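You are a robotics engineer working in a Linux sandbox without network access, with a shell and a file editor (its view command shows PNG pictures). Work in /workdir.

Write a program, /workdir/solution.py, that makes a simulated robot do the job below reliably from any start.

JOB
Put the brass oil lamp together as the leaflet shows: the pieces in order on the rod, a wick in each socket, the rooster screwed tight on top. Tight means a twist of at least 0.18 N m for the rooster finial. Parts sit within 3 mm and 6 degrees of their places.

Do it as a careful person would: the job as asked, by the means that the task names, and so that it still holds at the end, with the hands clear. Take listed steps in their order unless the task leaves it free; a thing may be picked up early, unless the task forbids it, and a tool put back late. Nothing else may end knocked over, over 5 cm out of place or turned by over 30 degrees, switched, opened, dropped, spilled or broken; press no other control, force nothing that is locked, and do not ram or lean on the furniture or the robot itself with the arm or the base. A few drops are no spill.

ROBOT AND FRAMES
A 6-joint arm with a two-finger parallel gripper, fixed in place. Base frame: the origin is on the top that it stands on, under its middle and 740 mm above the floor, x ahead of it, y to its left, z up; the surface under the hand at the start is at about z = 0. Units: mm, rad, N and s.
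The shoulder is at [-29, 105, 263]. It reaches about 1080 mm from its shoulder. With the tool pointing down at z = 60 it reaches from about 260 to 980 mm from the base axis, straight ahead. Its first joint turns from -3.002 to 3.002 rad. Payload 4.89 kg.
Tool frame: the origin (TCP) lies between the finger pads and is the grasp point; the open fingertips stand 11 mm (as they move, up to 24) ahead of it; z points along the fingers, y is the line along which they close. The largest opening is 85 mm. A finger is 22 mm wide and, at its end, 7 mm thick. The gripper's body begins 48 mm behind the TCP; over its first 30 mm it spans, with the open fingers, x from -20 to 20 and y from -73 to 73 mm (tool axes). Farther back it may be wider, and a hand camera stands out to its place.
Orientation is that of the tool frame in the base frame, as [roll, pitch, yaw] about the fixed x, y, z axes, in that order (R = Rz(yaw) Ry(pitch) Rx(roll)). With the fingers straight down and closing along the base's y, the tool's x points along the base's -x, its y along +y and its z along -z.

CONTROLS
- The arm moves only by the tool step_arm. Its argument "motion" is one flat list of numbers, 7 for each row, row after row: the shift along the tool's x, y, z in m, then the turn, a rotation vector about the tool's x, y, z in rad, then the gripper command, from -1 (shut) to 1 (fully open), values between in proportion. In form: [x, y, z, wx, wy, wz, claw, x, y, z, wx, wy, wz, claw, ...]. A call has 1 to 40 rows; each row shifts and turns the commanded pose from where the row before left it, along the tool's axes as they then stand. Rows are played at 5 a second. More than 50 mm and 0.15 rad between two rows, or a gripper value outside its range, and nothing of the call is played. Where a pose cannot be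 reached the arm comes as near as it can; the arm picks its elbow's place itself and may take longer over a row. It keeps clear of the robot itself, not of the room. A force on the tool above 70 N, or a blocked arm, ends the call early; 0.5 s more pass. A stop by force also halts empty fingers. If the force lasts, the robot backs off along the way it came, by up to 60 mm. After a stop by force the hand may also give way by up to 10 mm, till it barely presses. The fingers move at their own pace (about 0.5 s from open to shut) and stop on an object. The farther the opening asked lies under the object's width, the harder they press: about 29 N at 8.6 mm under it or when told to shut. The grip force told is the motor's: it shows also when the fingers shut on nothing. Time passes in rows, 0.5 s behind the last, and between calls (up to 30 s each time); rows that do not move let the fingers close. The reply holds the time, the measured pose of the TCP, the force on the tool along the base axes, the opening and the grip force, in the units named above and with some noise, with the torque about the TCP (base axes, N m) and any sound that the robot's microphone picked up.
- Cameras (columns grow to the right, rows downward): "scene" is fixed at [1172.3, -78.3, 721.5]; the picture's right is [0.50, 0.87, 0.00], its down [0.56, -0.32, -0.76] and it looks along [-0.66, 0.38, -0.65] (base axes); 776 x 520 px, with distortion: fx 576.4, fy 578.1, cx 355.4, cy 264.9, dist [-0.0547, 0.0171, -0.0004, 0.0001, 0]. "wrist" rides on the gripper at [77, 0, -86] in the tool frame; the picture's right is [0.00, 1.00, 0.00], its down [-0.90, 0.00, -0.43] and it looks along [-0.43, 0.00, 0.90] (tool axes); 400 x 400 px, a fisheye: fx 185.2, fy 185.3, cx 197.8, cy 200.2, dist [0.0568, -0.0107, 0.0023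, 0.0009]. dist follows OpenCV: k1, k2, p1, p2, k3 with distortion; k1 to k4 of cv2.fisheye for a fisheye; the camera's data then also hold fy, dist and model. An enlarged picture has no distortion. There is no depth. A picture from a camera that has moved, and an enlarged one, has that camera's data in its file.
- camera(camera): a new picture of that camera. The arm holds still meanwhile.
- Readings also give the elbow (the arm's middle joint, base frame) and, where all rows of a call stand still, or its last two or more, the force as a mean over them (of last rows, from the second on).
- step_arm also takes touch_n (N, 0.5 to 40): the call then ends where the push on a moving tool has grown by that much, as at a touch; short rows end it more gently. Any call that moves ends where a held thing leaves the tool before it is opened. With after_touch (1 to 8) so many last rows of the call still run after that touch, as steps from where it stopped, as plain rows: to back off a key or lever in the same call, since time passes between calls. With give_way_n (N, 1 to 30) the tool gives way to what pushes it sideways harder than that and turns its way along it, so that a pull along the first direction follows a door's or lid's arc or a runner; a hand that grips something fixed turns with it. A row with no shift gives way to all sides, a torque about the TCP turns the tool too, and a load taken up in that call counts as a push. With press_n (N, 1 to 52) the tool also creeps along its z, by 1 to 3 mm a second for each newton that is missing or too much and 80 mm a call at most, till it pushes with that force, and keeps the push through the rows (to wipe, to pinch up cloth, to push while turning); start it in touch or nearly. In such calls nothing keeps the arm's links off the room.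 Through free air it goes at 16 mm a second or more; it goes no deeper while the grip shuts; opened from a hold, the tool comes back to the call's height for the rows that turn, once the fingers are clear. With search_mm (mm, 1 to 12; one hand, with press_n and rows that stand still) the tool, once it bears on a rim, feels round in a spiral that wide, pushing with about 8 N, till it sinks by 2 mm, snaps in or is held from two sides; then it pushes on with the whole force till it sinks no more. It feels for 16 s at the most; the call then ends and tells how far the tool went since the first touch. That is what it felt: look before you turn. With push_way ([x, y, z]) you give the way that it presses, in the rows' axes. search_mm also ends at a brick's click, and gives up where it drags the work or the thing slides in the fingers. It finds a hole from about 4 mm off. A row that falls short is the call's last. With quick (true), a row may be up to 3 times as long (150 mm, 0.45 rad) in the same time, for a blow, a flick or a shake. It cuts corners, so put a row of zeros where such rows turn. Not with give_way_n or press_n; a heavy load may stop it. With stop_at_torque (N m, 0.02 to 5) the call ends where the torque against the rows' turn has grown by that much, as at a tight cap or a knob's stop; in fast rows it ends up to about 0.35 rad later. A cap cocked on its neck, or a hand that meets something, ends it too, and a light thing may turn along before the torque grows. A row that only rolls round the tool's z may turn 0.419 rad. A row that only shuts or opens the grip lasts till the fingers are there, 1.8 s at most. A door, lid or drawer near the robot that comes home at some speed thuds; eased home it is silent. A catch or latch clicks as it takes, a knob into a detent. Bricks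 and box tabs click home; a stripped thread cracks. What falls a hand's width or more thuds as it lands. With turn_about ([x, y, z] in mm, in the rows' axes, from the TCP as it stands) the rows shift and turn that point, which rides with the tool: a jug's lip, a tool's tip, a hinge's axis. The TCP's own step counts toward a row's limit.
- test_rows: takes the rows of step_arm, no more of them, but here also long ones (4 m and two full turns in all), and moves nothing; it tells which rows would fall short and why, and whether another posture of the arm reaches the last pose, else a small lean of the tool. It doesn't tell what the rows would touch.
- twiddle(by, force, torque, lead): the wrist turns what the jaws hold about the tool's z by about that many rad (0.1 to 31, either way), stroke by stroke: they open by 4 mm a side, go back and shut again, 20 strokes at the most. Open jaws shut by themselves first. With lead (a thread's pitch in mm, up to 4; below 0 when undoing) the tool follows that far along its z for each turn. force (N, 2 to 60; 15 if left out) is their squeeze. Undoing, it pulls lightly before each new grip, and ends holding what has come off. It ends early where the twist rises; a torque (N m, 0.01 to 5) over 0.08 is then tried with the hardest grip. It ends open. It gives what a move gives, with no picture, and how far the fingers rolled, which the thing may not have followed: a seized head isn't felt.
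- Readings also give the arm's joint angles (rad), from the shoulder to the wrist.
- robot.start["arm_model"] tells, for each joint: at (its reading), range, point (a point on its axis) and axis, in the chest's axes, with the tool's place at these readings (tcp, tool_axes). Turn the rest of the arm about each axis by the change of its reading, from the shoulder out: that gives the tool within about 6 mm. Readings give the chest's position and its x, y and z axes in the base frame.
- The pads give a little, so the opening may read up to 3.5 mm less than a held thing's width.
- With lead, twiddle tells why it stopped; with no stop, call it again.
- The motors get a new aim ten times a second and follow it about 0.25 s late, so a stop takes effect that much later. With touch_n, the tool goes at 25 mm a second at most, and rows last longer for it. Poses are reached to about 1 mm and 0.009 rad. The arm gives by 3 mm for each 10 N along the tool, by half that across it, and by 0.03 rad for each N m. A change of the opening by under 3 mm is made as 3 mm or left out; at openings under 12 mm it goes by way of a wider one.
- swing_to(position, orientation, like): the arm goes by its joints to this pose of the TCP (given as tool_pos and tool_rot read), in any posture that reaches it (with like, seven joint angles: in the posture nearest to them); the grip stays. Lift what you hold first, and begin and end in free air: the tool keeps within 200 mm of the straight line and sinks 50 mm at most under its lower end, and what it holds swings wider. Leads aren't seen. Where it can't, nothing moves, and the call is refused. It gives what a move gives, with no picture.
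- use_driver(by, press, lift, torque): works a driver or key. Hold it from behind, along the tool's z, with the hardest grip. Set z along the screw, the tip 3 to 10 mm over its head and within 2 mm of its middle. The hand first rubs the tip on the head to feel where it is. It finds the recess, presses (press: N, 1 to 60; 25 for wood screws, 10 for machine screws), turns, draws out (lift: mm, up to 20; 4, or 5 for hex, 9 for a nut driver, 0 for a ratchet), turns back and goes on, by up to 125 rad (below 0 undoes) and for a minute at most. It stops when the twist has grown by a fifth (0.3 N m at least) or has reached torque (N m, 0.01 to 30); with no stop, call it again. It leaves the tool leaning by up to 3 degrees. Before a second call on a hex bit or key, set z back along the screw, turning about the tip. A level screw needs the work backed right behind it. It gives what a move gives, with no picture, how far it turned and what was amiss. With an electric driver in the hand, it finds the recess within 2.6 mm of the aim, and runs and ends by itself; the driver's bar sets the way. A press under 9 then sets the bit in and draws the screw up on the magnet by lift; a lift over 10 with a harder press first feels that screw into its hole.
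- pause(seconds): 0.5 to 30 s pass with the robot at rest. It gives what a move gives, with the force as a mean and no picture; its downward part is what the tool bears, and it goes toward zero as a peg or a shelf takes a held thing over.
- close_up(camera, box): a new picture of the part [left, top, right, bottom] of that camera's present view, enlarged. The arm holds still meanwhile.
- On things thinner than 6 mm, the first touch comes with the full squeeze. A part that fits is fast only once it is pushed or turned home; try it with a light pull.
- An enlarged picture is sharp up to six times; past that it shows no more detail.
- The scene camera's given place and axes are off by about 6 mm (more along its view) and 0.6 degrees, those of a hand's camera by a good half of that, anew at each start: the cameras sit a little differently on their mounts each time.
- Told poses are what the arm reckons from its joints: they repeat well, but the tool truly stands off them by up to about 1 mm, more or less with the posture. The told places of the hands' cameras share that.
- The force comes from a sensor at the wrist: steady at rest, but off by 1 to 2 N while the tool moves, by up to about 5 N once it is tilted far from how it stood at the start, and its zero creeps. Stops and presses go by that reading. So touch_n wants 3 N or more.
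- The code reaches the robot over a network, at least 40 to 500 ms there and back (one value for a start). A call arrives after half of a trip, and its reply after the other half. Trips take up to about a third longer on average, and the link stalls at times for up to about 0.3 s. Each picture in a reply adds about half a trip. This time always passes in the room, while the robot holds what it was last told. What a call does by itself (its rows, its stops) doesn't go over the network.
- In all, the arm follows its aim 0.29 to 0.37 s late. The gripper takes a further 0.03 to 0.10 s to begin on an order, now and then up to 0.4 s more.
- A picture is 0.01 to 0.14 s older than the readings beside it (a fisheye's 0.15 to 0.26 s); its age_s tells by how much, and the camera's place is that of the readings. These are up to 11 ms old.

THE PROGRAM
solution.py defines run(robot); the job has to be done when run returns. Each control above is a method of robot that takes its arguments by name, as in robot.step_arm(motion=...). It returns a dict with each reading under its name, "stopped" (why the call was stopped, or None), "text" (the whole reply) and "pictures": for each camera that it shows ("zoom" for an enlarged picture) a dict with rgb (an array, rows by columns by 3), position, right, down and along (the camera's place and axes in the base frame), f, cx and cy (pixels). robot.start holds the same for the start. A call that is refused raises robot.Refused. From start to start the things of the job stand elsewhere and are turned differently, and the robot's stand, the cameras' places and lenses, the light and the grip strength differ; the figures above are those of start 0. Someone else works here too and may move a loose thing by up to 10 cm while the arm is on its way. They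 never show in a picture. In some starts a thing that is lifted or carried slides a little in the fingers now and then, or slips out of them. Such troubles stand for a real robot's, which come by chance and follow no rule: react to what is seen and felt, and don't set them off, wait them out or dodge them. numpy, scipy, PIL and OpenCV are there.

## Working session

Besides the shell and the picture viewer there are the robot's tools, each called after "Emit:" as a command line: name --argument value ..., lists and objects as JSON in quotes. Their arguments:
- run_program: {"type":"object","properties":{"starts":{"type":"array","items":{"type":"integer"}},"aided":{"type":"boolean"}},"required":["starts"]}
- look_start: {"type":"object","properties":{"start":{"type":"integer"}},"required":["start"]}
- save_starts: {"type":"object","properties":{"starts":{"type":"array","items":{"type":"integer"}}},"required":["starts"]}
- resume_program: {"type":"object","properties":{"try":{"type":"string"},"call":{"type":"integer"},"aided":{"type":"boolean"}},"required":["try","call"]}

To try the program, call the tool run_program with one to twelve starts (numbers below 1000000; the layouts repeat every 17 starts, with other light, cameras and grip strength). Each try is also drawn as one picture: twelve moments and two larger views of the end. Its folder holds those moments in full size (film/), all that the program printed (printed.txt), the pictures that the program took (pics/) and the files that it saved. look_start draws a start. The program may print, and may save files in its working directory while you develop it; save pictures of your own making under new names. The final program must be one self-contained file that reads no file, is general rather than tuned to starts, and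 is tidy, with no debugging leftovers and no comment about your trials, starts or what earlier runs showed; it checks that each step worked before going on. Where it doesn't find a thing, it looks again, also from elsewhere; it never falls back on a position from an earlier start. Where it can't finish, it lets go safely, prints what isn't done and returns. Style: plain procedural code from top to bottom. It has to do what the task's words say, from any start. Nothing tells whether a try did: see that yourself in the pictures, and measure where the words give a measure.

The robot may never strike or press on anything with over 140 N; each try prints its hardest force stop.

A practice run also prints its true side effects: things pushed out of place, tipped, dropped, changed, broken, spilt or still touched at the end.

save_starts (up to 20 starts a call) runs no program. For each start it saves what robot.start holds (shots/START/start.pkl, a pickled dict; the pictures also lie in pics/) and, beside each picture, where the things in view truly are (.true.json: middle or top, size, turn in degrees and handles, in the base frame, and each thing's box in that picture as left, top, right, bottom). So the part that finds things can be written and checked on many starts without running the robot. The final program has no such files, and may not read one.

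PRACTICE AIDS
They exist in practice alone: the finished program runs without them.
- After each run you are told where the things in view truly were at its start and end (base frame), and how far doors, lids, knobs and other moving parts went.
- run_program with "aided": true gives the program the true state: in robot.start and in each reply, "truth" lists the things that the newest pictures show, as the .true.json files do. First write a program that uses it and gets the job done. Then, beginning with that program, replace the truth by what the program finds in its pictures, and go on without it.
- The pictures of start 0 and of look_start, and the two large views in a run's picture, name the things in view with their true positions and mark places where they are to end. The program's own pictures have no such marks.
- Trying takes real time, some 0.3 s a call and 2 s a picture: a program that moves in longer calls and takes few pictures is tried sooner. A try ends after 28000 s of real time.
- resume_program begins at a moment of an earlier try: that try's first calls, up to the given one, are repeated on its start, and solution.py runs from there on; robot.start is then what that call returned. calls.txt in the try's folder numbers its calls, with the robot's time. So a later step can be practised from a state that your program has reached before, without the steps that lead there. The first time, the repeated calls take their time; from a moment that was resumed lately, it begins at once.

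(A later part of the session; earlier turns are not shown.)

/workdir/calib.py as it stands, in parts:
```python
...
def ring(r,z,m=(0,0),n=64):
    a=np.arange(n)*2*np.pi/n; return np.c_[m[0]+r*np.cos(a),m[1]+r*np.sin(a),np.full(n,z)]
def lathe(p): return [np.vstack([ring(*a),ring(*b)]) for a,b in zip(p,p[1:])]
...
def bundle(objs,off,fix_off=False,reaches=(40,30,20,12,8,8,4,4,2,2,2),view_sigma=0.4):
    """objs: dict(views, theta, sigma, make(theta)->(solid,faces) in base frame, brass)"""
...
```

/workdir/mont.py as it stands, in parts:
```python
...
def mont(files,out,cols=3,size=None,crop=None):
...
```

```bash
cd /workdir && cat src/a_head.py src/c_geom.py src/d_cam.py
```

```text
"""Assemble the brass oil lamp: pieces on the rod, wicks in the sockets, rooster screwed on top.

Lengths are in mm and angles in rad.  A pose of the hand is [x, y, z, azimuth, tilt]: the fingers
close along a level line, the hand camera lies toward the azimuth, and a positive tilt leans the
hand that way.  A shape is a list of convex point sets in the frame of its thing.
"""
from types import SimpleNamespace

import cv2
import numpy as np
from scipy.spatial.transform import Rotation

UP = np.array([0.0, 0.0, 1.0])

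# The arm and its stand.
BASE_AXIS = np.array([60.0, 0.0])
SHOULDER_HEIGHT, UPPER_ARM, FOREARM, SIDE_OFFSET, WRIST_LINK, HAND_LENGTH = 263, 425, 392, 134, 100, 242
JOINT_LOW = np.array([-2.9, -1.55, 0.22, -1.0, 0.35, -2.98])
JOINT_HIGH = np.array([2.9, 1.85, 2.78, 4.2, 2.79, 2.98])
STAND = [(x, y, 55, 105) for x in (-95, 10, 115) for y in (-185, -115, -45, 25, 95)]
STAND += [(60, 0, 80, 330), (-85, -175, 45, 1500)]
FULL_OPENING = 85.0
SHUT = 0.0

job = SimpleNamespace()


class Trouble(Exception):
    """A step did not work; the text says what was seen or felt."""


# ---------------------------------------------------------------- geometry

def wrap(angle, period=2 * np.pi):
    return (angle + period / 2) % period - period / 2


def heading(azimuth):
    return np.stack([np.cos(azimuth), np.sin(azimuth), 0.0 * azimuth], -1)


def azimuth_of(vector):
    return np.arctan2(vector[..., 1], vector[..., 0])


def turned(rotation_vector):
    return Rotation.from_rotvec(rotation_vector).as_matrix()


def tool_axes(pose):
    """The tool's axes, as columns, for one pose or many."""
    level, tilt = heading(pose[..., 3]), pose[..., 4:5]
    x = level * np.cos(tilt) - UP * np.sin(tilt)
    z = -level * np.sin(tilt) - UP * np.cos(tilt)
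    return np.stack([x, np.cross(z, x), z], -1)


def shifted(pose, shift):
    return np.r_[pose[:3] + shift, pose[3:]]


def fingertip_reach(opening):
    """How far the fingertips stand ahead of the TCP."""
    return np.sqrt(57.0 ** 2 - (opening / 2 - 6.4) ** 2) - 33.0


def pad_corner(opening, side=1):
    """The middle between the pads' front corners on the camera's side (1) or the other (-1)."""
    return np.array([10.5 * side, 0.0, fingertip_reach(opening) - 0.5])


def pose_with(tool_point, place, azimuth, tilt):
    """The pose that brings a point of the tool frame to a place."""
    pose = np.r_[place, azimuth, tilt]
    return shifted(pose, -tool_axes(pose) @ tool_point)


def solve_arm(poses):
    """Joint angles for the poses, and each link's ends, radius and number of covering balls."""
    axes = tool_axes(poses)
    x, z = axes[:, :, 0], axes[:, :, 2]
    wrist = poses[:, :3] - HAND_LENGTH * z
    out = wrist[:, :2] - BASE_AXIS
    q1 = azimuth_of(out) - np.arcsin(np.minimum(SIDE_OFFSET / np.linalg.norm(out, axis=1), 1))
    ahead = heading(q1)
    side = np.cross(UP, ahead)
    link = np.cross(z, side)
    link /= np.linalg.norm(link, axis=1)[:, None]
    base = np.r_[BASE_AXIS, SHOULDER_HEIGHT]
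    knuckle = wrist - WRIST_LINK * link
    far, high = ((knuckle - base) * ahead).sum(1), knuckle[:, 2] - SHOULDER_HEIGHT
    bend = (far ** 2 + high ** 2 - UPPER_ARM ** 2 - FOREARM ** 2) / (2 * UPPER_ARM * FOREARM)
    q3 = np.arccos(np.clip(bend, -1, 1))
    q2 = np.arctan2(far, high) - np.arctan2(FOREARM * np.sin(q3), UPPER_ARM + FOREARM * np.cos(q3))
    q4 = q2 + q3 + np.arctan2(link[:, 2], (link * ahead).sum(1))
    q5 = np.arccos((z * side).sum(1))
    q6 = np.arctan2(-(x * np.cross(z, link)).sum(1), -(x * link).sum(1))
    elbow = base + UPPER_ARM * (ahead * np.sin(q2)[:, None] + UP * np.cos(q2)[:, None])
    links = [(elbow, knuckle - SIDE_OFFSET * side, 50, 11), (knuckle - 150 * side, knuckle, 48, 5),
             (knuckle - 20 * link, wrist, 48, 4), (wrist - 20 * z, wrist + 95 * z, 46, 4),
             ((base + elbow) / 2 + SIDE_OFFSET * side, elbow + SIDE_OFFSET * side, 62, 5)]
    return np.stack([q1, q2, q3, q4, q5, q6], 1), links


def hand_balls(opening):
    """Balls [x, y, z, radius] in the tool frame that cover the hand; the first 16 are the fingers."""
    half, tip = opening / 2, fingertip_reach(opening)
    balls = [(x, s * (half + 7), tip - back, 7.5) for s in (-1, 1) for x in (-5, 5) for back in (6, 16, 27, 38)]
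    for share in np.linspace(0, 1, 4):
        y = (half + 17) * (1 - share) + (44 + half / 3) * share
        balls += [(0, s * y, (tip - 48) * (1 - share) - 78 * share, 19) for s in (-1, 1)]
    balls += [(0, y, -70, 25) for y in (-20, 20)] + [(0, 0, -118, 45)]
    balls += [(-40, y, z, 18) for y in (-8, 8) for z in (-96, -112)] + [(81, 0, -97, 21), (54, 0, -115, 14)]
    return np.array(balls, float)


def robot_balls(poses, opening, load=()):
    """Middles and radii of balls that cover hand, load and arm, and the joint angles."""
    joints, links = solve_arm(poses)
    hand = np.vstack([hand_balls(opening), *load])
    middles = [poses[:, None, :3] + np.einsum('nij,mj->nmi', tool_axes(poses), hand[:, :3])]
    radii = [hand[:, 3]]
    for first, last, radius, count in links:
        share = np.linspace(0, 1, count)[None, :, None]
        middles.append(first[:, None] * (1 - share) + last[:, None] * share)
        radii.append(np.full(count, radius))
    return np.hstack(middles), np.concatenate(radii), joints


# ---------------------------------------------------------------- cameras

def camera_axes(pic):
    return np.column_stack([pic['right'], pic['down'], pic['along']])


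def project(pic, points):
    """Pixels of points of the base frame."""
    local = (points - pic['position']) @ camera_axes(pic)
    flat = local[..., :2] / np.maximum(local[..., 2:], 1.0)
    if 'dist' in pic:
        k, r = pic['dist'], np.linalg.norm(flat, axis=-1, keepdims=True) + 1e-9
        if pic['model'] == 'fisheye':
            t = np.arctan(r)
            flat = flat * t * (1 + k[0] * t ** 2 + k[1] * t ** 4 + k[2] * t ** 6 + k[3] * t ** 8) / r
        else:
            r = np.minimum(r, 1.2)
            flat = flat * (1 + k[0] * r ** 2 + k[1] * r ** 4)
    return flat * [pic['f'], pic.get('fy', pic['f'])] + [pic['cx'], pic['cy']]


def on_plane(pic, pixels, height):
    """Where the rays through pixels of a scene picture or a close-up meet a level plane."""
    flat = (pixels - np.array([pic['cx'], pic['cy']])) / [pic['f'], pic.get('fy', pic['f'])]
    if 'dist' in pic:
        square = (flat ** 2).sum(-1, keepdims=True)
        flat = flat / (1 + pic['dist'][0] * square + pic['dist'][1] * square ** 2)
    ray = flat[..., :1] * pic['right'] + flat[..., 1:] * pic['down'] + pic['along']
    return pic['position'] + ray * (height - pic['position'][2]) / np.minimum(ray[..., 2:], -0.02)


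def in_picture(pic, pixels, border=0):
    size = np.array(pic['rgb'].shape[1::-1])
    return ((pixels >= border) & (pixels <= size - 1 - border)).all(-1)


def hues(rgb):
    """Red and blue against green, on a log scale: these do not change with the brightness."""
    level = np.log(np.maximum(rgb, 0) + 8)
    return level[..., 0] - level[..., 1], level[..., 2] - level[..., 1]


def smooth(pic, blur=0.8):
    return cv2.GaussianBlur(pic['rgb'].astype(np.float32), (0, 0), blur)


def brassiness(rgb):
    """From 0 for table, wall or robot to 1 for brass."""
    red, blue = hues(rgb)
    return np.clip((-blue - 0.27) / 0.25, 0, 1) * np.clip((-blue - red + 0.1) / 0.2, 0, 1)


def wrist_lens():
    """The hand camera's data where the hand is now."""
    axes = job.axes @ job.wrist_axes
    return dict(job.wrist, position=job.place + job.axes @ job.wrist_place,
                right=axes[:, 0], down=axes[:, 1], along=axes[:, 2])


def close_up(camera, points, spare=0.0):
    """An enlarged picture that takes in the points, with some mm to spare around them."""
    lens = wrist_lens() if camera == 'wrist' else job.scene
    size = np.array(lens['rgb'].shape[1::-1])
    pixels = project(lens, points)
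    low, high = pixels.min(0), pixels.max(0)
    rim = spare * lens['f'] / np.linalg.norm(points.mean(0) - lens['position'])
    half = size * np.clip((((high - low) / 2 + rim) / size).max(), 1 / 12, 0.25 if camera == 'wrist' else 0.45)
    middle = np.clip((low + high) / 2, half, size - half)
    box = [int(round(v)) for v in (*(middle - half), *(middle + half))]
    pic = job.robot.close_up(camera=camera, box=box)['pictures']['zoom']
    if camera == 'wrist':
        pic['position'] = lens['position']
    return pic
```

```bash
cd /workdir && cat src/e_fit.py src/f_move.py
```

```text
# ---------------------------------------------------------------- fitting shapes to pictures

def placed(parts, place, axes):
    return [place + part @ axes.T for part in parts]


def silhouette(pic, parts):
    mask = np.zeros(pic['rgb'].shape[:2], np.uint8)
    for part in parts:
        pixels = np.clip(project(pic, part), -4000, 4000)
        cv2.fillConvexPoly(mask, cv2.convexHull(np.round(pixels * 16).astype(np.int32)), 1, shift=4)
    return mask


def sample(image, pixels):
    """The image's values at a table of pixels."""
    return cv2.remap(image, pixels.astype(np.float32), None, cv2.INTER_LINEAR, borderMode=cv2.BORDER_REPLICATE)


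def outline(pic, parts, cover=None):
    """Points on the outline of the parts as the picture sees them, and its outward normals in pixels."""
    points, normals = [], []
    for part in parts:
        pixels = project(pic, part)
        first = cv2.convexHull(pixels.astype(np.float32), returnPoints=False)[:, 0]
        second = np.roll(first, -1)
        edges = pixels[second] - pixels[first]
        lengths = np.linalg.norm(edges, axis=1) + 1e-9
        ends = np.cumsum(lengths)
        spots = np.arange(ends[-1] % 3 / 2, ends[-1], max(3, ends[-1] / 400))
        k = np.searchsorted(ends, spots)
        rest = ((ends[k] - spots) / lengths[k])[:, None]
        points.append(part[first[k]] * rest + part[second[k]] * (1 - rest))
        normals.append(edges[k, ::-1] * [1, -1] / lengths[k, None])
    points, normals = np.vstack(points), np.vstack(normals)
    pixels = project(pic, points)
    keep = in_picture(pic, pixels, 3) & (sample(silhouette(pic, parts), (pixels + 1.6 * normals)[None])[0] == 0)
    if cover is not None:
        keep &= sample(cover, pixels[None])[0] == 0
    return points[keep], normals[keep]


def find_edges(image, pixels, normals, reach, brass):
    """How far along each normal the best edge lies, and how clear it is, from 0 to 1."""
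    steps = np.arange(-reach - 2, reach + 2.1, 0.5)
    along = normals[:, ::-1] * [1, -1]
    lines = pixels[:, None] + steps[None, :, None] * normals[:, None]
    colours = sum(sample(image, lines + side * along[:, None]) for side in (-1, 0, 1)) / 3
    change = np.linalg.norm(colours[:, 5:-3] - colours[:, 3:-5], axis=2)
    contrast = change / (change + 0.06 * colours[:, 4:-4].sum(2) + 3)
    score = contrast * np.exp(-0.4 * (steps[4:-4] / reach) ** 2)
    if brass:
        blue = hues(colours)[1]
        score *= 0.2 + 0.8 * np.clip((blue[:, 8:] - blue[:, :-8]) / 0.3, 0, 1)
    peak = (change[:, 1:-1] >= change[:, 2:]) & (change[:, 1:-1] >= change[:, :-2])
    score = score[:, 1:-1] * peak
    rows, best = np.arange(len(pixels)), score.argmax(1)
    before, at, after = (change[rows, best + k] for k in range(3))
    between = 0.25 * (before - after) / np.minimum(before - 2 * at + after, -1e-6)
    return steps[5:-5][best] + np.clip(between, -0.25, 0.25), np.clip(score[rows, best] / 0.3, 0, 1)


def visible_edges(pic, kind, place, axes, cover):
    """The lines of a thing that the picture can show: points, normals, and whether brass ends there."""
    lines = [(*outline(pic, placed(kind.solid, place, axes), cover), kind.brass)]
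    eye = axes.T @ (pic['position'] - place)
    for face in kind.faces:
        if eye[2] - face[0][0, 2] > 0.1 * np.linalg.norm(eye):
            lines.append((*outline(pic, placed(face, place, axes), cover), False))
    return [found for found in lines if len(found[0])]


def fit(pics, kind, place, axes, freedom, reaches=(8, 8, 4, 4, 2, 2), covers=None):
    """Move a shape onto the edges in the pictures.

    Each row of freedom is a shift and a turn in the base frame by which the thing may well be off.
    Gives the place, the axes, and the share of the lines that then lie on a clear edge.
    """
    images = [smooth(pic, 0.6) for pic in pics]
    start_place, start_axes, amounts, share = place, axes, np.zeros(len(freedom)), 0.0
    for reach in reaches:
        slopes, offsets, weights = [], [], []
        for pic, image, cover in zip(pics, images, covers or [None] * len(pics)):
            for points, normals, brass in visible_edges(pic, kind, place, axes, cover):
                pixels = project(pic, points)
                offset, weight = find_edges(image, pixels, normals, reach, brass)
                moves = freedom[:, None, :3] + np.cross(freedom[:, None, 3:], points - place)
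                slopes.append(((project(pic, points + 0.01 * moves) - pixels) * normals).sum(2).T / 0.01)
                offsets.append(offset)
                weights.append(weight)
        if not slopes:
            return place, axes, 0.0
        slope, offset, weight = np.vstack(slopes), np.concatenate(offsets), np.concatenate(weights)
        step = np.zeros(len(freedom))
        for scale in (reach, reach / 2, reach / 4, reach / 4):
            trust = 0.3 * weight / (1 + ((offset - slope @ step) / scale) ** 2) ** 2
            normal = slope.T @ (slope * trust[:, None]) + np.eye(len(freedom))
            step = np.linalg.solve(normal, slope.T @ (trust * offset) - amounts)
        amounts += step
        change = amounts @ freedom
        place, axes = start_place + change[:3], turned(change[3:]) @ start_axes
        share = np.mean((np.abs(offset - slope @ step) < 1.0) & (weight > 0.25))
    return place, axes, share


def freedom_of(shifts=(), turns=()):
    return np.array([np.r_[shift, 0, 0, 0] for shift in shifts] + [np.r_[0, 0, 0, turn] for turn in turns])


# ---------------------------------------------------------------- planning

def obstacles(ignore=()):
    """Upright cylinders [x, y, radius, top] round all that stands in the hand's way."""
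    cylinders = STAND + job.clutter
    for thing in job.things:
        if not any(thing is other for other in ignore):
            cylinders = cylinders + thing_cylinders(thing)
    return np.array(cylinders, float)


def gaps(poses, opening, ignore=(), load=()):
    """For each pose, the gaps of the robot's balls to things, wall and table; very negative out of reach."""
    middles, radii, joints = robot_balls(poses, opening, load)
    cylinders = obstacles(ignore)
    across = np.linalg.norm(middles[:, :, None, :2] - cylinders[:, :2], axis=3) - cylinders[:, 2]
    over = middles[:, :, None, 2] - cylinders[:, 3]
    to_things = np.where((across > 0) | (over > 0), np.hypot(np.maximum(across, 0), np.maximum(over, 0)),
                         np.maximum(across, over)).min(2) - radii
    cell = np.clip((middles[..., :2] + MAP_SPAN) / MAP_CELL, 0, len(job.wall_gap) - 1).astype(int)
    to_wall = job.wall_gap[cell[..., 0], cell[..., 1]] - radii
    to_table = (middles[..., 2] - radii)[:, 16:len(hand_balls(opening))] + 8
    reached = ((joints > JOINT_LOW) & (joints < JOINT_HIGH)).all(1)
    return np.where(reached[:, None], np.hstack([to_things, to_wall, to_table]), -500.0)


def clearance(poses, opening, ignore=(), load=()):
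    return gaps(poses, opening, ignore, load).min(1)


def to_polar(pose):
    """Distance and bearing from the first joint's axis, height, the wrist's turn and the tilt."""
    out = pose[:2] - BASE_AXIS
    bearing, first_joint = azimuth_of(out), solve_arm(pose[None])[0][0, 0]
    turn = wrap(pose[3] - first_joint - np.pi) + wrap(first_joint - bearing)
    return np.array([np.linalg.norm(out), bearing, pose[2], turn, pose[4]])


def sweep(corners):
    """Closely spaced poses along a way given by polar corners."""
    points = [corners[0][None]]
    for a, b in zip(corners, corners[1:]):
        step = b - a
        length = np.linalg.norm([step[0], max(a[0], b[0]) * step[1], step[2]])
        count = int(max(length / 36, np.hypot(step[1] + step[3], step[4]) / 0.12)) + 1
        points.append(np.linspace(a, b, 2 * count + 1)[1:])
    far, bearing, height, turn, tilt = np.vstack(points).T
    return np.column_stack([BASE_AXIS + far[:, None] * heading(bearing)[:, :2], height, bearing + np.pi + turn, tilt])


def find_way(start, goal, opening, ignore=(), load=()):
    """Poses along a short, low way that keeps clear of everything, or None."""
    first, last = to_polar(start), to_polar(goal)
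    start_gap, goal_gap = gaps(np.array([start, goal]), opening, ignore, load)
    ways = []
    for height in (0, 90, 140, 200, 280, 350, 420):
        leave, arrive = first.copy(), last.copy()
        leave[2], arrive[2] = max(first[2], height), max(last[2], height)
        ways.append([first, leave, arrive, last])
        for far in (300, 450, 600, 750):
            for share in (0.0, 0.5, 1.0):
                via = leave + (arrive - leave) * share
                via[0], via[2] = far, max(height, min(leave[2], arrive[2]))
                ways.append([first, leave, via, arrive, last])
            via_a, via_b = np.r_[far, leave[1:]], np.r_[far, arrive[1:]]
            ways.append([first, leave, via_a, via_b, arrive, last])
    ways = [sweep([c for c, before in zip(way, [0] + way) if np.any(c != before)]) for way in ways]
    ways.sort(key=len)
    for margin in (25, 12):
        for way in ways:
            from_start = np.linalg.norm(way[:, :3] - start[:3], axis=1, keepdims=True)
            to_goal = np.linalg.norm(way[:, :3] - goal[:3], axis=1, keepdims=True)
            wanted = np.minimum(margin, np.minimum(start_gap + 0.15 * from_start, goal_gap + 0.15 * to_goal) - 3)
            if all((gaps(way[k::4], opening, ignore, load) >= wanted[k::4]).all() for k in range(min(4, len(way)))):
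                return way[2::2] if len(way) > 1 else way
    return None


# ---------------------------------------------------------------- moving

def note(reply):
    job.reply = reply
    job.place = np.array(reply['tool_pos'], float)
    job.axes = Rotation.from_euler('xyz', reply['tool_rot']).as_matrix()
    job.width = reply['gripper_width']


def here():
    """The pose that the hand is in."""
    azimuth = azimuth_of(job.axes[:, 1]) + np.pi / 2
    return np.r_[job.place, azimuth, np.arctan2(-job.axes[:, 2] @ heading(azimuth), -job.axes[2, 2])]


def play(poses, opening=None, rest=2, **stops):
    """Run the hand through the poses, a row each.  Tells whether it got to the last one."""
    job.opening = job.opening if opening is None else opening
    grip = 2 * job.opening / FULL_OPENING - 1
    poses = np.vstack([poses, np.tile(poses[-1], (rest, 1))])
    for first in range(0, len(poses), 40):
        rows = []
        for pose in poses[first:first + 40]:
            axes = tool_axes(pose)
            rows += [*(job.aim_axes.T @ (pose[:3] - job.aim_place) / 1000),
                     *Rotation.from_matrix(job.aim_axes.T @ axes).as_rotvec(), grip]
            job.aim_place, job.aim_axes = pose[:3], axes
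        note(job.robot.step_arm(motion=[float(v) for v in rows], **stops))
        astray = (np.linalg.norm(job.place - job.aim_place) > 4
                  or Rotation.from_matrix(job.axes.T @ job.aim_axes).magnitude() > 0.04)
        if job.reply['stopped'] or astray:
            job.aim_place, job.aim_axes = job.place, job.axes
            return False
    return True


def line(start, goal, step=36.0):
    change = np.r_[goal[:3] - start[:3], wrap(goal[3] - start[3]), goal[4] - start[4]]
    count = int(max(np.linalg.norm(change[:3]) / step, np.linalg.norm(change[3:]) / 0.12)) + 1
    return np.linspace(start, start + change, count + 1)[1:]


def slide(goal, opening=None, step=36.0, **stops):
    return play(line(here(), goal, step), opening, **stops)


def travel(goal, opening=None, ignore=(), load=()):
    """Go to a pose by a way that keeps clear."""
    width = max(job.width, job.opening if opening is None else opening)
    way = find_way(here(), goal, width, ignore, load)
    if way is None:
        raise Trouble('there is no free way for the arm')
    if not play(way, opening):
        raise Trouble(f"the arm did not get where it was sent ({job.reply['stopped']})")
```

```bash
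cd /workdir && cat calib.py cal1.py exp/gather.py mont.py rect.py
```

```text
import sys,pickle,numpy as np,cv2,glob
ns={}
exec(''.join(open(f).read() for f in sorted(glob.glob('/workdir/src/*.py'))),ns)
globals().update(ns)
from mont import mont
np.set_printoptions(precision=2,suppress=True,linewidth=170)
_pr=ns['project']; ns['project']=lambda pic,P:_pr(pic,P[...,:3])
def ring(r,z,m=(0,0),n=64):
    a=np.arange(n)*2*np.pi/n; return np.c_[m[0]+r*np.cos(a),m[1]+r*np.sin(a),np.full(n,z)]
def lathe(p): return [np.vstack([ring(*a),ring(*b)]) for a,b in zip(p,p[1:])]
def cam(v,off):
    p=dict(v['pic']); Rm=v['R']; D=Rm@turned(off[3:])@Rm.T
    p['position']=p['position']+Rm@off[:3]
    for k in ('right','down','along'): p[k]=D@p[k]
    return p
def draw(pic,lines,scale=1):
    im=cv2.resize(np.ascontiguousarray(pic['rgb'][...,::-1]),None,fx=scale,fy=scale,interpolation=cv2.INTER_CUBIC)
    for P in lines:
        for u,v in (project(pic,P[:,:3])+0.5)*scale-0.5:
            if 0<=u<im.shape[1]-1 and 0<=v<im.shape[0]-1: im[int(round(v)),int(round(u))]=(255,0,255)
    return im
def bundle(objs,off,fix_off=False,reaches=(40,30,20,12,8,8,4,4,2,2,2),view_sigma=0.4):
    """objs: dict(views, theta, sigma, make(theta)->(solid,faces) in base frame, brass)"""
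    nv=sum(len(o['views']) for o in objs); n=6+3*nv+sum(len(o['theta']) for o in objs)
    x=np.r_[off,np.zeros(3*nv),np.concatenate([o['theta'] for o in objs])].astype(float); x0=x.copy()
    sig=np.r_[[5,5,5,.01,.01,.01] if not fix_off else [1e-6]*6,[view_sigma]*(3*nv),np.concatenate([o['sigma'] for o in objs])]
    for reach in reaches:
        H=np.diag(1/sig**2); g=-(x-x0)/sig**2; iv=6; it=6+3*nv; ims=[]; res=[]
        for o in objs:
            m=len(o['theta']); th=x[it:it+m]; base=o['make'](th)
            pert=[o['make'](th+np.eye(m)[k]*1e-3) for k in range(m)]
            layers=[[np.hstack([base[l][j]]+[(p[l][j]-base[l][j])/1e-3 for p in pert]) for j in range(len(base[l]))] for l in range(len(base))]
            for v in o['views']:
                pic=cam(v,x[:6]); pic['position']=pic['position']+x[iv:iv+3]; img=smooth(pic,0.6); lines=[]; rr=[]
                for l,parts in enumerate(layers):
                    if l and o.get('flat',True) and pic['position'][2]-parts[0][0,2]<12: continue
                    P,N=ns['outline'](pic,parts,v.get('cover'))
                    if not len(P): continue
                    lines.append(P); px=project(pic,P[:,:3]); r,w=find_edges(img,px,N,reach if l==0 else min(reach,6),l==0 and o.get('brass',True))
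                    if l and reach>8: continue
                    d=lambda q:((q-px)*N).sum(1)/1e-3
                    J=np.zeros((len(P),n))
                    for k in range(m): J[:,it+k]=d(project(pic,P[:,:3]+1e-3*P[:,3+3*k:6+3*k]))
                    for k in range(3): J[:,iv+k]=d(project(pic,P[:,:3]-1e-3*np.eye(3)[k]))
                    for k in range(6):
                        e=1e-3 if k<3 else 1e-5
                        p2=cam(v,x[:6]+e*np.eye(6)[k]); p2['position']=p2['position']+x[iv:iv+3]; J[:,k]=d(project(p2,P[:,:3]))*1e-3/e
                    w=0.3*w/(1+(r/(reach/2))**2)**2; H+=J.T@(J*w[:,None]); g+=J.T@(w*r); rr.append(r)
                ims.append(draw(pic,lines)); iv+=3; res.append(np.mean(abs(np.concatenate(rr))<1))
            o['fit']=th; it+=m
        x+=np.linalg.solve(H,g)
    return x[:6],x[6:6+3*nv].reshape(-1,3),ims,np.array(res)
from calib import *
V=pickle.load(open('runs/008_start16/views.pkl','rb'))
PR={'tall baluster':[(16,0),(17,1),(17,3),(13,7),(14,10),(21,17),(21,19),(11.5,35),(11.5,48)],
'flat lamp collar':[(22,0),(23,1),(23,9.5),(19.5,13)],
'ball bead':[(11,0),(16,6),(17,13),(16,20),(11,26)],
'waisted baluster':[(16,0),(16,3),(9.5,9),(9.5,23),(16,29),(16,32)],
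'cone bead':[(18,0),(18,6),(9.5,20)],
'lamp wick':[(5,0),(6,1),(6,21),(3.5,25)]}
objs=[]
for k,p in PR.items():
    vs=[v for v in V if v['name']==k]; c=vs[0]['truth']['centre']
    def make(t,k=k):
        q=t[4:].reshape(-1,2); L=[lathe(q)]
        if 'wick' not in k: L+=[[ring(*q[-1])],[ring(t[3],q[-1,1])]]
        return [[P+t[:3] for P in l] for l in L]
    sg=np.r_[1,1,1,0.3,np.full(2*len(p),1.0)]; sg[5]=1e-6
    objs.append(dict(views=vs,theta=np.r_[c[:2],0,4.5,np.ravel(p)],sigma=sg,make=make,name=k))
off,dv,ims,res=bundle(objs,np.array([1,0,1.5,0,0,0.]),view_sigma=0.4)
print(off[:3],off[3:]*57.3); print(np.abs(dv).max(0),dv.std(0)); print(res)
for o in objs: print(o['name'],o['fit'][:3]-o['theta'][:3],o['fit'][3].round(2),o['fit'][4:].reshape(-1,2).round(2).tolist())
mont([i[::-1,::-1] for i in ims[0::6]+ims[1::6]],'v/a.png',4)
np.save('off16.npy',off)
MAP_SPAN, MAP_CELL = 1400, 10
def thing_cylinders(t):
    c=t.t['centre']
    if 'foot' in t.t['name']: return [(c[0],c[1],66,42),(c[0],c[1],5,240)]
    return [(c[0],c[1],max(t.t['size'][:2])/2,t.t['foot_top_z'][1])]
def run(robot):
    import pickle
    r=robot.start; th=r['truth']; job.robot=robot; note(r); job.aim_place,job.aim_axes=job.place,job.axes; job.opening=85
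    job.wrist=r['pictures']['wrist']; job.scene=r['pictures']['scene']
    job.wrist_axes=job.axes.T@camera_axes(job.wrist); job.wrist_place=job.axes.T@(job.wrist['position']-job.place)
    job.things=[SimpleNamespace(t=t) for t in th if 'leaf' not in t['name']]; job.clutter=[(233,757,90,14)]
    g=np.arange(-1400,1400,10.); X,Y=np.meshgrid(g,g,indexing='ij')
    job.wall_gap=-((X+190)*np.cos(2.28)+(Y-425)*np.sin(2.28))
    out=[]
    def snap(name,X,half,t=None):
        z=close_up('wrist',X[None],half)
        out.append(dict(name=name,pic=z,pos=job.place,R=job.axes,width=job.width,truth=t))
        pickle.dump(out,open('views.pkl','wb'))
    travel(np.r_[560,560,150,np.pi,0])
    for g in (85,64,42,21,0):
        slide(here(),g); slide(here(),g); snap('fingers',job.place+job.axes@[11,0,5],max(24,job.width/2+12))
    slide(here(),85)
    seen=set()
    for t in th[:]:
        if t['name'] in seen or 'leaf' in t['name'] or ('wick' in t['name'] and t['centre'][0]<500): continue
        seen.add(t['name']); c=np.array(t['centre']); size=max(t['size'])
        views=[(0.66,c,130),(0.45,c,135),(0.15,c,140),(-0.45,c,150),(0.66,c,130),(0.3,c,140)]
        if 'foot' in t['name']: views=[(0.66,np.r_[c[:2],232],135),(0.5,np.r_[c[:2],232],140),(0.66,np.r_[c[:2],232],135),(0.7,np.r_[c[:2],35],200),(0.66,np.r_[c[:2],35],220)]
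        if 'large' in t['name']: views=[(a,b,d+50) for a,b,d in views]
        if 'small' in t['name']: views=[(a,b,d+25) for a,b,d in views]
        if 'roost' in t['name']: views=[(a,b,d+10) for a,b,d in views]
        used=[]
        for tilt,X,dist in views:
            best=None
            for az in np.arange(0,2*np.pi,0.1):
                pt=np.array([77,0,-86])+dist*np.array([-np.sin(0.56),0,np.cos(0.56)])
                g=pose_with(pt,X,az,tilt); g[2]=max(g[2],24)
                cl=clearance(np.linspace(g,np.r_[g[:2],max(200,g[2]),g[3:]],10),85).min()
                if cl<5: continue
                sc=min([abs(wrap(az-u)) for u in used]+[1.5])+min(cl,20)/40
                if best is None or sc>best[0]: best=(sc,g)
            if best is None: print('none',t['name'],tilt); continue
            g=best[1]; used.append(g[3])
            try: travel(g)
            except Trouble as e: print(t['name'],e,g.round(2),here().round(2),job.reply['text'][:400]); continue
            snap(t['name'],X,(20 if X[2]>200 else 75) if 'foot' in t['name'] else size*0.55+7,t)
import cv2,numpy as np,sys,glob
def mont(files,out,cols=3,size=None,crop=None):
    ims=[cv2.imread(x) if isinstance(x,str) else x for x in files]
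    if crop: ims=[i[crop[1]:crop[3],crop[0]:crop[2]] for i in ims]
    if size is None: size=(ims[0].shape[1],ims[0].shape[0])
    res=[]
    for i in ims:
        s=min(size[0]/i.shape[1],size[1]/i.shape[0])
        j=cv2.resize(i,(int(i.shape[1]*s),int(i.shape[0]*s)),interpolation=cv2.INTER_AREA if s<1 else cv2.INTER_CUBIC)
        c=np.zeros((size[1],size[0],3),np.uint8); c[:j.shape[0],:j.shape[1]]=j; res.append(c)
    while len(res)%cols: res.append(np.zeros_like(res[0]))
    cv2.imwrite(out,np.vstack([np.hstack(res[i:i+cols]) for i in range(0,len(res),cols)]))
import numpy as np, cv2
from base0 import proj
def rect(p,O,ex,ey,xr,yr,s=4,grid=20,img=None):
    xs=np.arange(xr[0],xr[1],1/s); ys=np.arange(yr[0],yr[1],1/s)
    X,Y=np.meshgrid(xs,ys)
    P=np.array(O)+X[...,None]*ex+Y[...,None]*ey
    u,v=proj(p,P)
    im=cv2.remap(np.ascontiguousarray((p['rgb'] if img is None else img)[...,::-1]),u.astype('f4'),v.astype('f4'),cv2.INTER_CUBIC)
    if grid:
        o=im.copy()
        for x in range(int(np.ceil(xr[0]/grid))*grid,xr[1],grid):
            c=int((x-xr[0])*s); cv2.line(o,(c,0),(c,im.shape[0]),(0,255,255),1)
        for y in range(int(np.ceil(yr[0]/grid))*grid,yr[1],grid):
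            c=int((y-yr[0])*s); cv2.line(o,(0,c),(im.shape[1],c),(0,255,255),1)
        im=cv2.addWeighted(o,0.3,im,0.7,0)
        for x in range(int(np.ceil(xr[0]/grid))*grid,xr[1],grid):
            cv2.putText(im,str(x),(int((x-xr[0])*s)-8,12),0,0.4,(0,0,255),1)
        for y in range(int(np.ceil(yr[0]/grid))*grid,yr[1],grid):
            cv2.putText(im,str(y),(0,int((y-yr[0])*s)+4),0,0.4,(0,0,255),1)
    return im
```

View /workdir/start0/pics/000_scene.png

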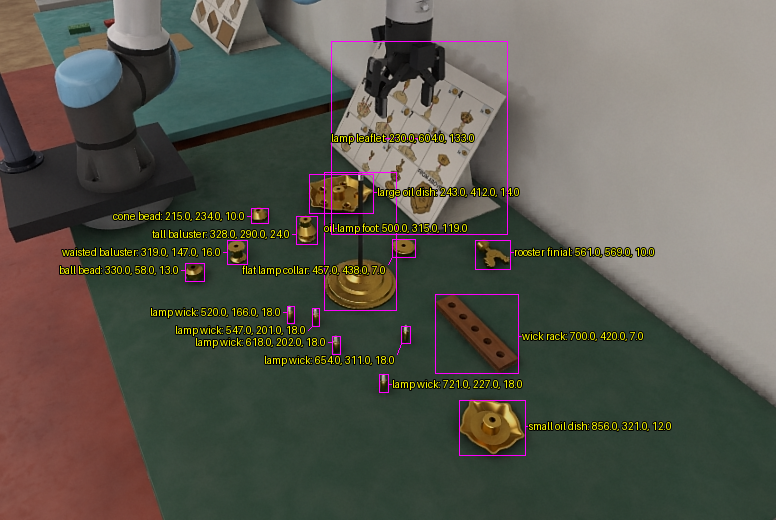

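```bash
cd /workdir && ls runs runs/008_start16 runs/003_start16 runs/003_start4 | head -100; python3 - <<'E'
import pickle,cv2,numpy as np
from mont import mont
V=pickle.load(open('runs/008_start16/views.pkl','rb'))
idx=[0,2,4,5,8,10,16,22,24,28,34,40,46,52,53,54]
mont([np.ascontiguousarray(V[i]['pic']['rgb'][::-1,::-1,::-1]) for i in idx],'v/a.png',4)
E
```

```text
runs:
002_start4
003_start16
003_start4
004_start16
005_start16
006_start16
007_start16
008_start16

runs/003_start16:
calls.txt
film
film.png
pics
printed.txt
solution.py

runs/003_start4:
calls.txt
film
film.png
pics
printed.txt
solution.py

runs/008_start16:
calls.txt
film
film.png
pics
printed.txt
solution.py
views.pkl
```

View /workdir/v/a.png

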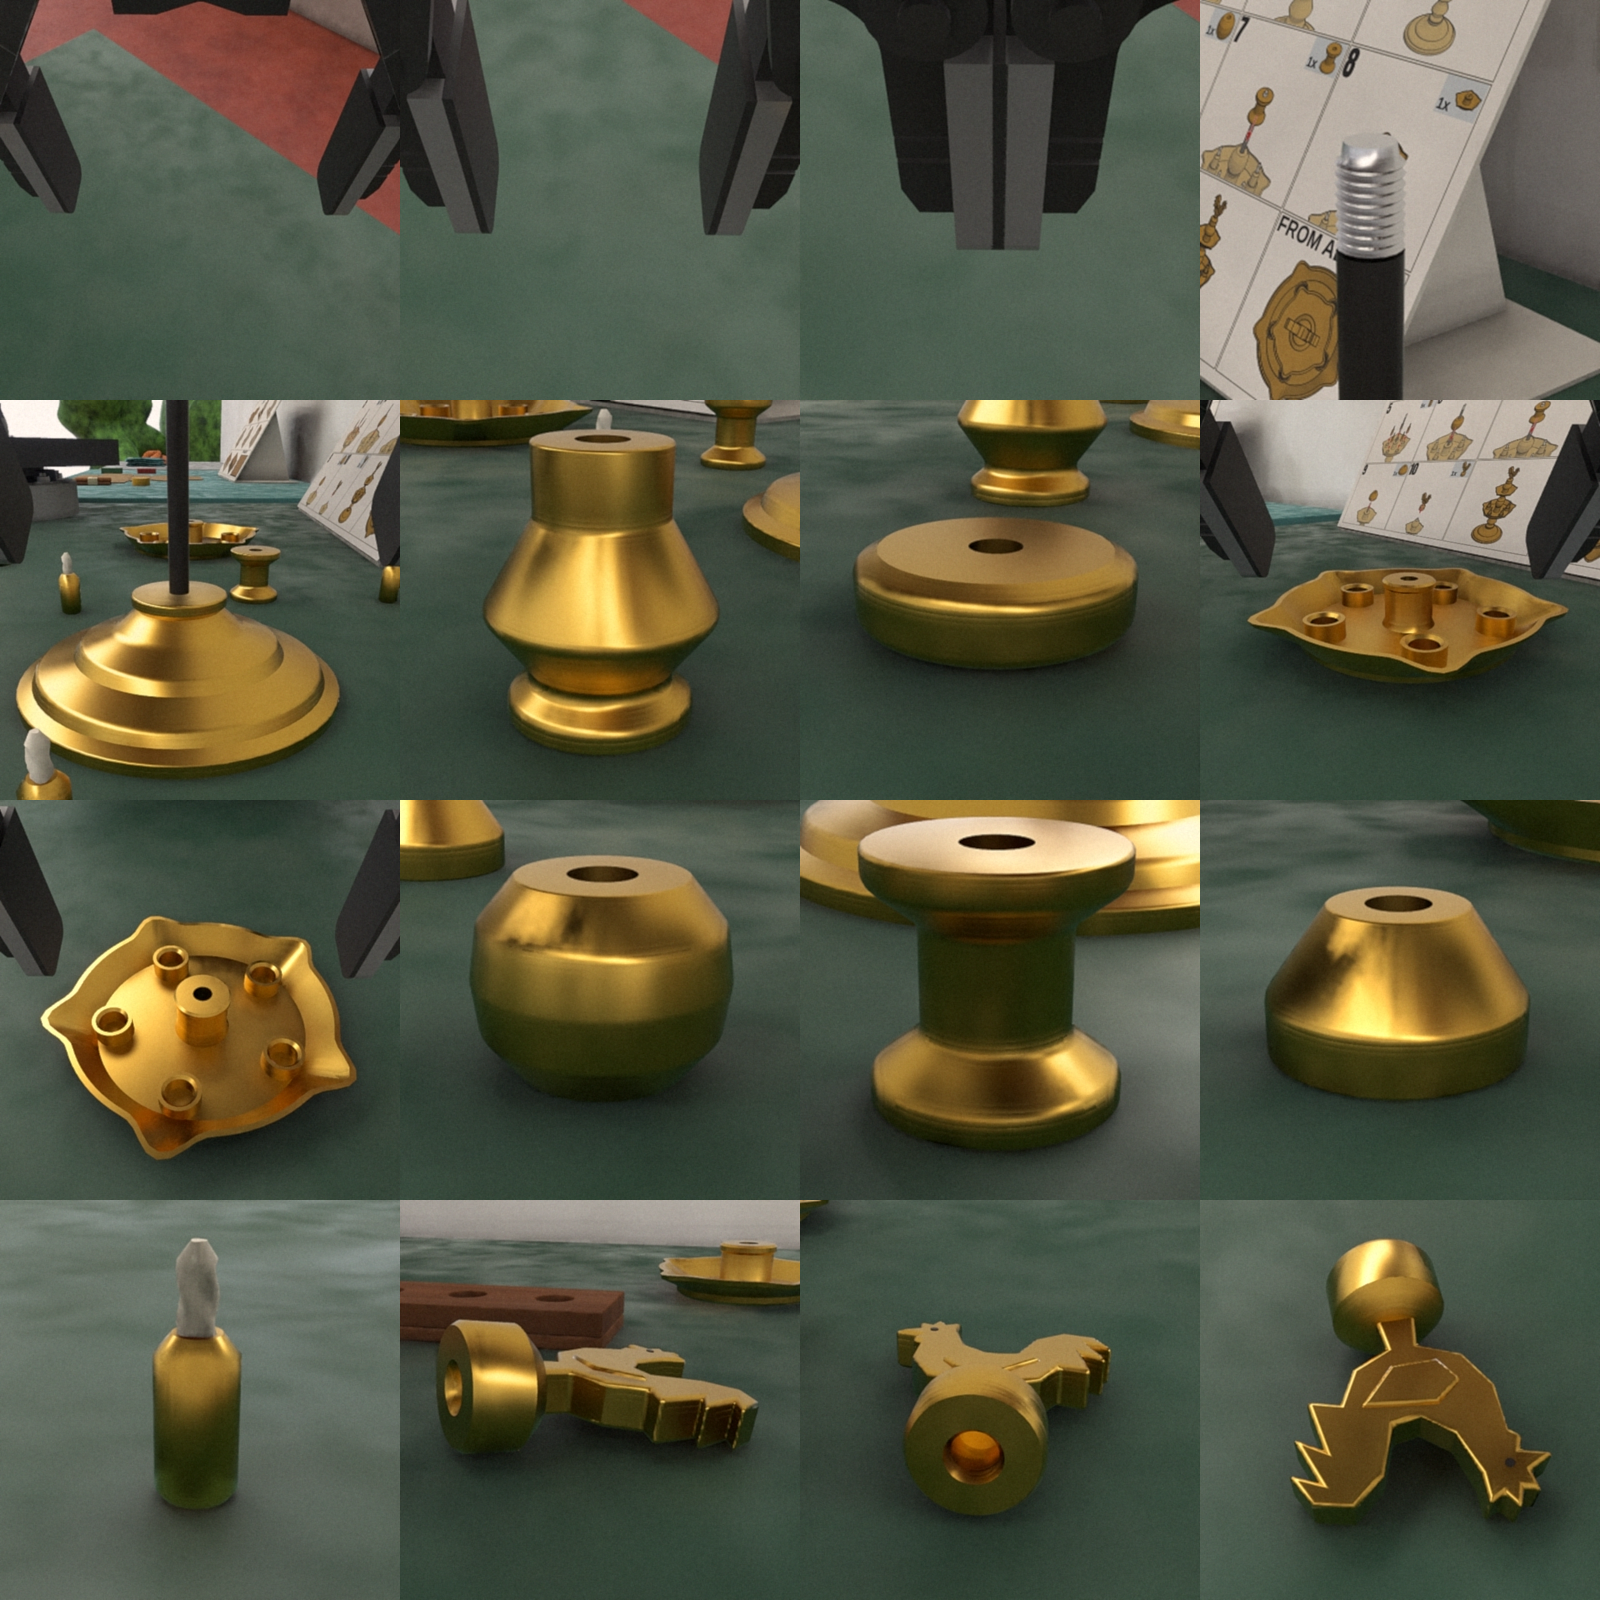

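```bash
cd /workdir && python3 - <<'E'
import json,glob,collections
S=collections.defaultdict(collections.Counter)
for n in range(17):
    T=json.load(open(f'shots/{n}/pics/000_scene.true.json'))
    T=T if isinstance(T,list) else T.get('things',T)
    for t in T:
        S[t['name']][(tuple(t['size']),t.get('tilt'))]+=1
for k,v in S.items(): print(k,dict(v))
print(T[0],T[-1])
E
cat runs/008_start16/printed.txt | head -50
```

```text
oil lamp foot {((132.0, 132.0, 239.0), 0): 17}
tall baluster {((42.0, 42.0, 48.0), 0): 17}
flat lamp collar {((46.0, 46.0, 13.0), 0): 17}
large oil dish {((142.0, 139.0, 27.0), 0): 17}
ball bead {((34.0, 34.0, 26.0), 0): 17}
waisted baluster {((32.0, 32.0, 32.0), 0): 17}
small oil dish {((91.0, 89.0, 23.0), 0): 17}
cone bead {((36.0, 36.0, 20.0), 0): 17}
lamp wick {((12.0, 12.0, 36.0), 0): 85}
rooster finial {((53.0, 26.0, 64.0), 99): 17}
lamp leaflet {((420.0, 193.0, 265.0), 0): 7}
wick rack {((170.0, 40.0, 13.0), 0): 3}
{'name': 'oil lamp foot', 'centre': [230.0, 580.0, 119.0], 'size': [132.0, 132.0, 239.0], 'yaw': 46.0, 'tilt': 0, 'foot_top_z': [0.0, 239.0], 'box': [304, 159, 394, 344]} {'name': 'lamp leaflet', 'centre': [-258.0, 496.0, 133.0], 'size': [420.0, 193.0, 265.0], 'yaw': 39.0, 'tilt': 0, 'foot_top_z': [0.0, 265.0], 'box': [244, 65, 427, 245]}
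none small oil dish 0.66
none small oil dish 0.45
none small oil dish 0.15
none small oil dish -0.45
none small oil dish 0.66
none small oil dish 0.3
```

```bash
cd /workdir && cat > cal1.py <<'E'
from calib import *
V=pickle.load(open('runs/008_start16/views.pkl','rb'))
PR={'tall baluster':[(14.5,0),(16,1.5),(16,4),(13,7),(13,9),(21,18),(21,20),(11.5,37),(11.5,48)],
'flat lamp collar':[(22,0),(23,1),(23,9.5),(19.5,13)],
'ball bead':[(11,0),(16,6),(17,13),(16,20),(11,26)],
'waisted baluster':[(16,0),(16,3),(9.5,9),(9.5,23),(16,29),(16,32)],
'cone bead':[(18,0),(18,6),(9.5,20)],
'lamp wick':[(5,0),(6,1),(6,21),(3.5,25)]}
def build(free):
  objs=[]
  for k,p in PR.items():
    vs=[v for v in V if v['name']==k]; c=vs[0]['truth']['centre']
    def make(t,k=k):
        q=t[4:].reshape(-1,2); L=[lathe(q)]
        if 'wick' not in k: L+=[[ring(*q[-1])],[ring(t[3],q[-1,1])]]
        return [[P+t[:3] for P in l] for l in L]
    s=np.full((len(p),2),free); p=np.array(p,float)
    s[0,1]=1e-6; s[p[:,0]==p[:,0].max(),0]=min(free,0.05)
    if 'wick' not in k: s[-1,1]=1e-6
    sg=np.r_[.5,.5,.3,min(free,0.5),s.ravel()]
    objs.append(dict(views=vs,theta=np.r_[c[:2],0,4.5,np.ravel(p)],sigma=sg,make=make,name=k))
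  return objs
objs=build(1e-6)
off,dv,ims,res=bundle(objs,np.array([1,0,1.5,0,0,0.]),view_sigma=0.4,reaches=(40,30,20,12,8,8))
print(off[:3],off[3:]*57.3); print(np.abs(dv).max(0),dv.std(0)); print(res)
objs=build(1.0)
off,dv,ims,res=bundle(objs,off,view_sigma=0.3,reaches=(12,8,8,4,4,2,2,2))
print(off[:3],off[3:]*57.3); print(np.abs(dv).max(0),dv.std(0)); print(res)
for o in objs: print(o['name'],o['fit'][:3]-o['theta'][:3],o['fit'][3].round(2),o['fit'][4:].reshape(-1,2).round(2).tolist())
mont([i[::-1,::-1] for i in ims[0::6]+ims[2::6]],'v/a.png',4)
np.save('off16.npy',off)
E
time python3 cal1.py
```

```text
[ 2.85 -0.92  3.32] [ 0.14 -0.08 -0.68]
[ 2.58  3.2  10.55] [1.03 1.03 2.4 ]
[0.34 0.24 0.43 0.31 0.26 0.31 0.42 0.28 0.35 0.23 0.27 0.31 0.94 0.85 0.86 0.18 0.93 0.82 0.22 0.54 0.45 0.72 0.22 0.44 0.61 0.57 0.43 0.83 0.59 0.49 0.66 0.56 0.59
 0.42 0.62 0.5 ]
[ 2.47 -0.3   3.82] [ 0.26 -0.07 -0.37]
[0.6  0.35 0.63] [0.2  0.13 0.23]
[0.87 0.84 0.88 0.98 0.8  0.85 0.83 0.79 0.89 0.86 0.82 0.83 0.94 0.91 0.92 0.94 0.93 0.89 0.71 0.7  0.71 0.81 0.76 0.76 0.83 0.81 0.88 0.86 0.81 0.9  0.88 0.83 0.89
 0.78 0.91 0.79]
tall baluster [-0.21  0.29 -0.25] 4.5 [[17.31, -0.0], [17.11, -0.01], [16.68, 3.71], [13.07, 7.08], [13.21, 8.85], [20.85, 19.41], [20.8, 20.16], [11.72, 35.93], [11.49, 48.0]]
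flat lamp collar [ 0.04 -0.16 -0.26] 4.46 [[19.78, 0.0], [23.04, 2.18], [22.84, 10.77], [19.24, 13.0]]
ball bead [-0.07  0.36  0.04] 4.46 [[11.42, -0.0], [16.16, 5.97], [17.15, 12.78], [16.15, 19.86], [10.99, 26.0]]
waisted baluster [-0.14  0.07 -0.1 ] 4.48 [[16.07, -0.0], [15.91, 3.62], [9.59, 8.3], [9.56, 22.71], [16.0, 28.33], [15.99, 32.0]]
cone bead [0.02 0.15 0.02] 4.44 [[18.1, 0.0], [18.1, 7.87], [9.49, 20.0]]
lamp wick [ 0.29 -0.27 -0.28] 4.5 [[4.98, -0.0], [6.02, 1.37], [6.06, 20.49], [2.76, 25.24]]
real	0m5.650s
user	0m10.714s
sys	0m0.166s
```

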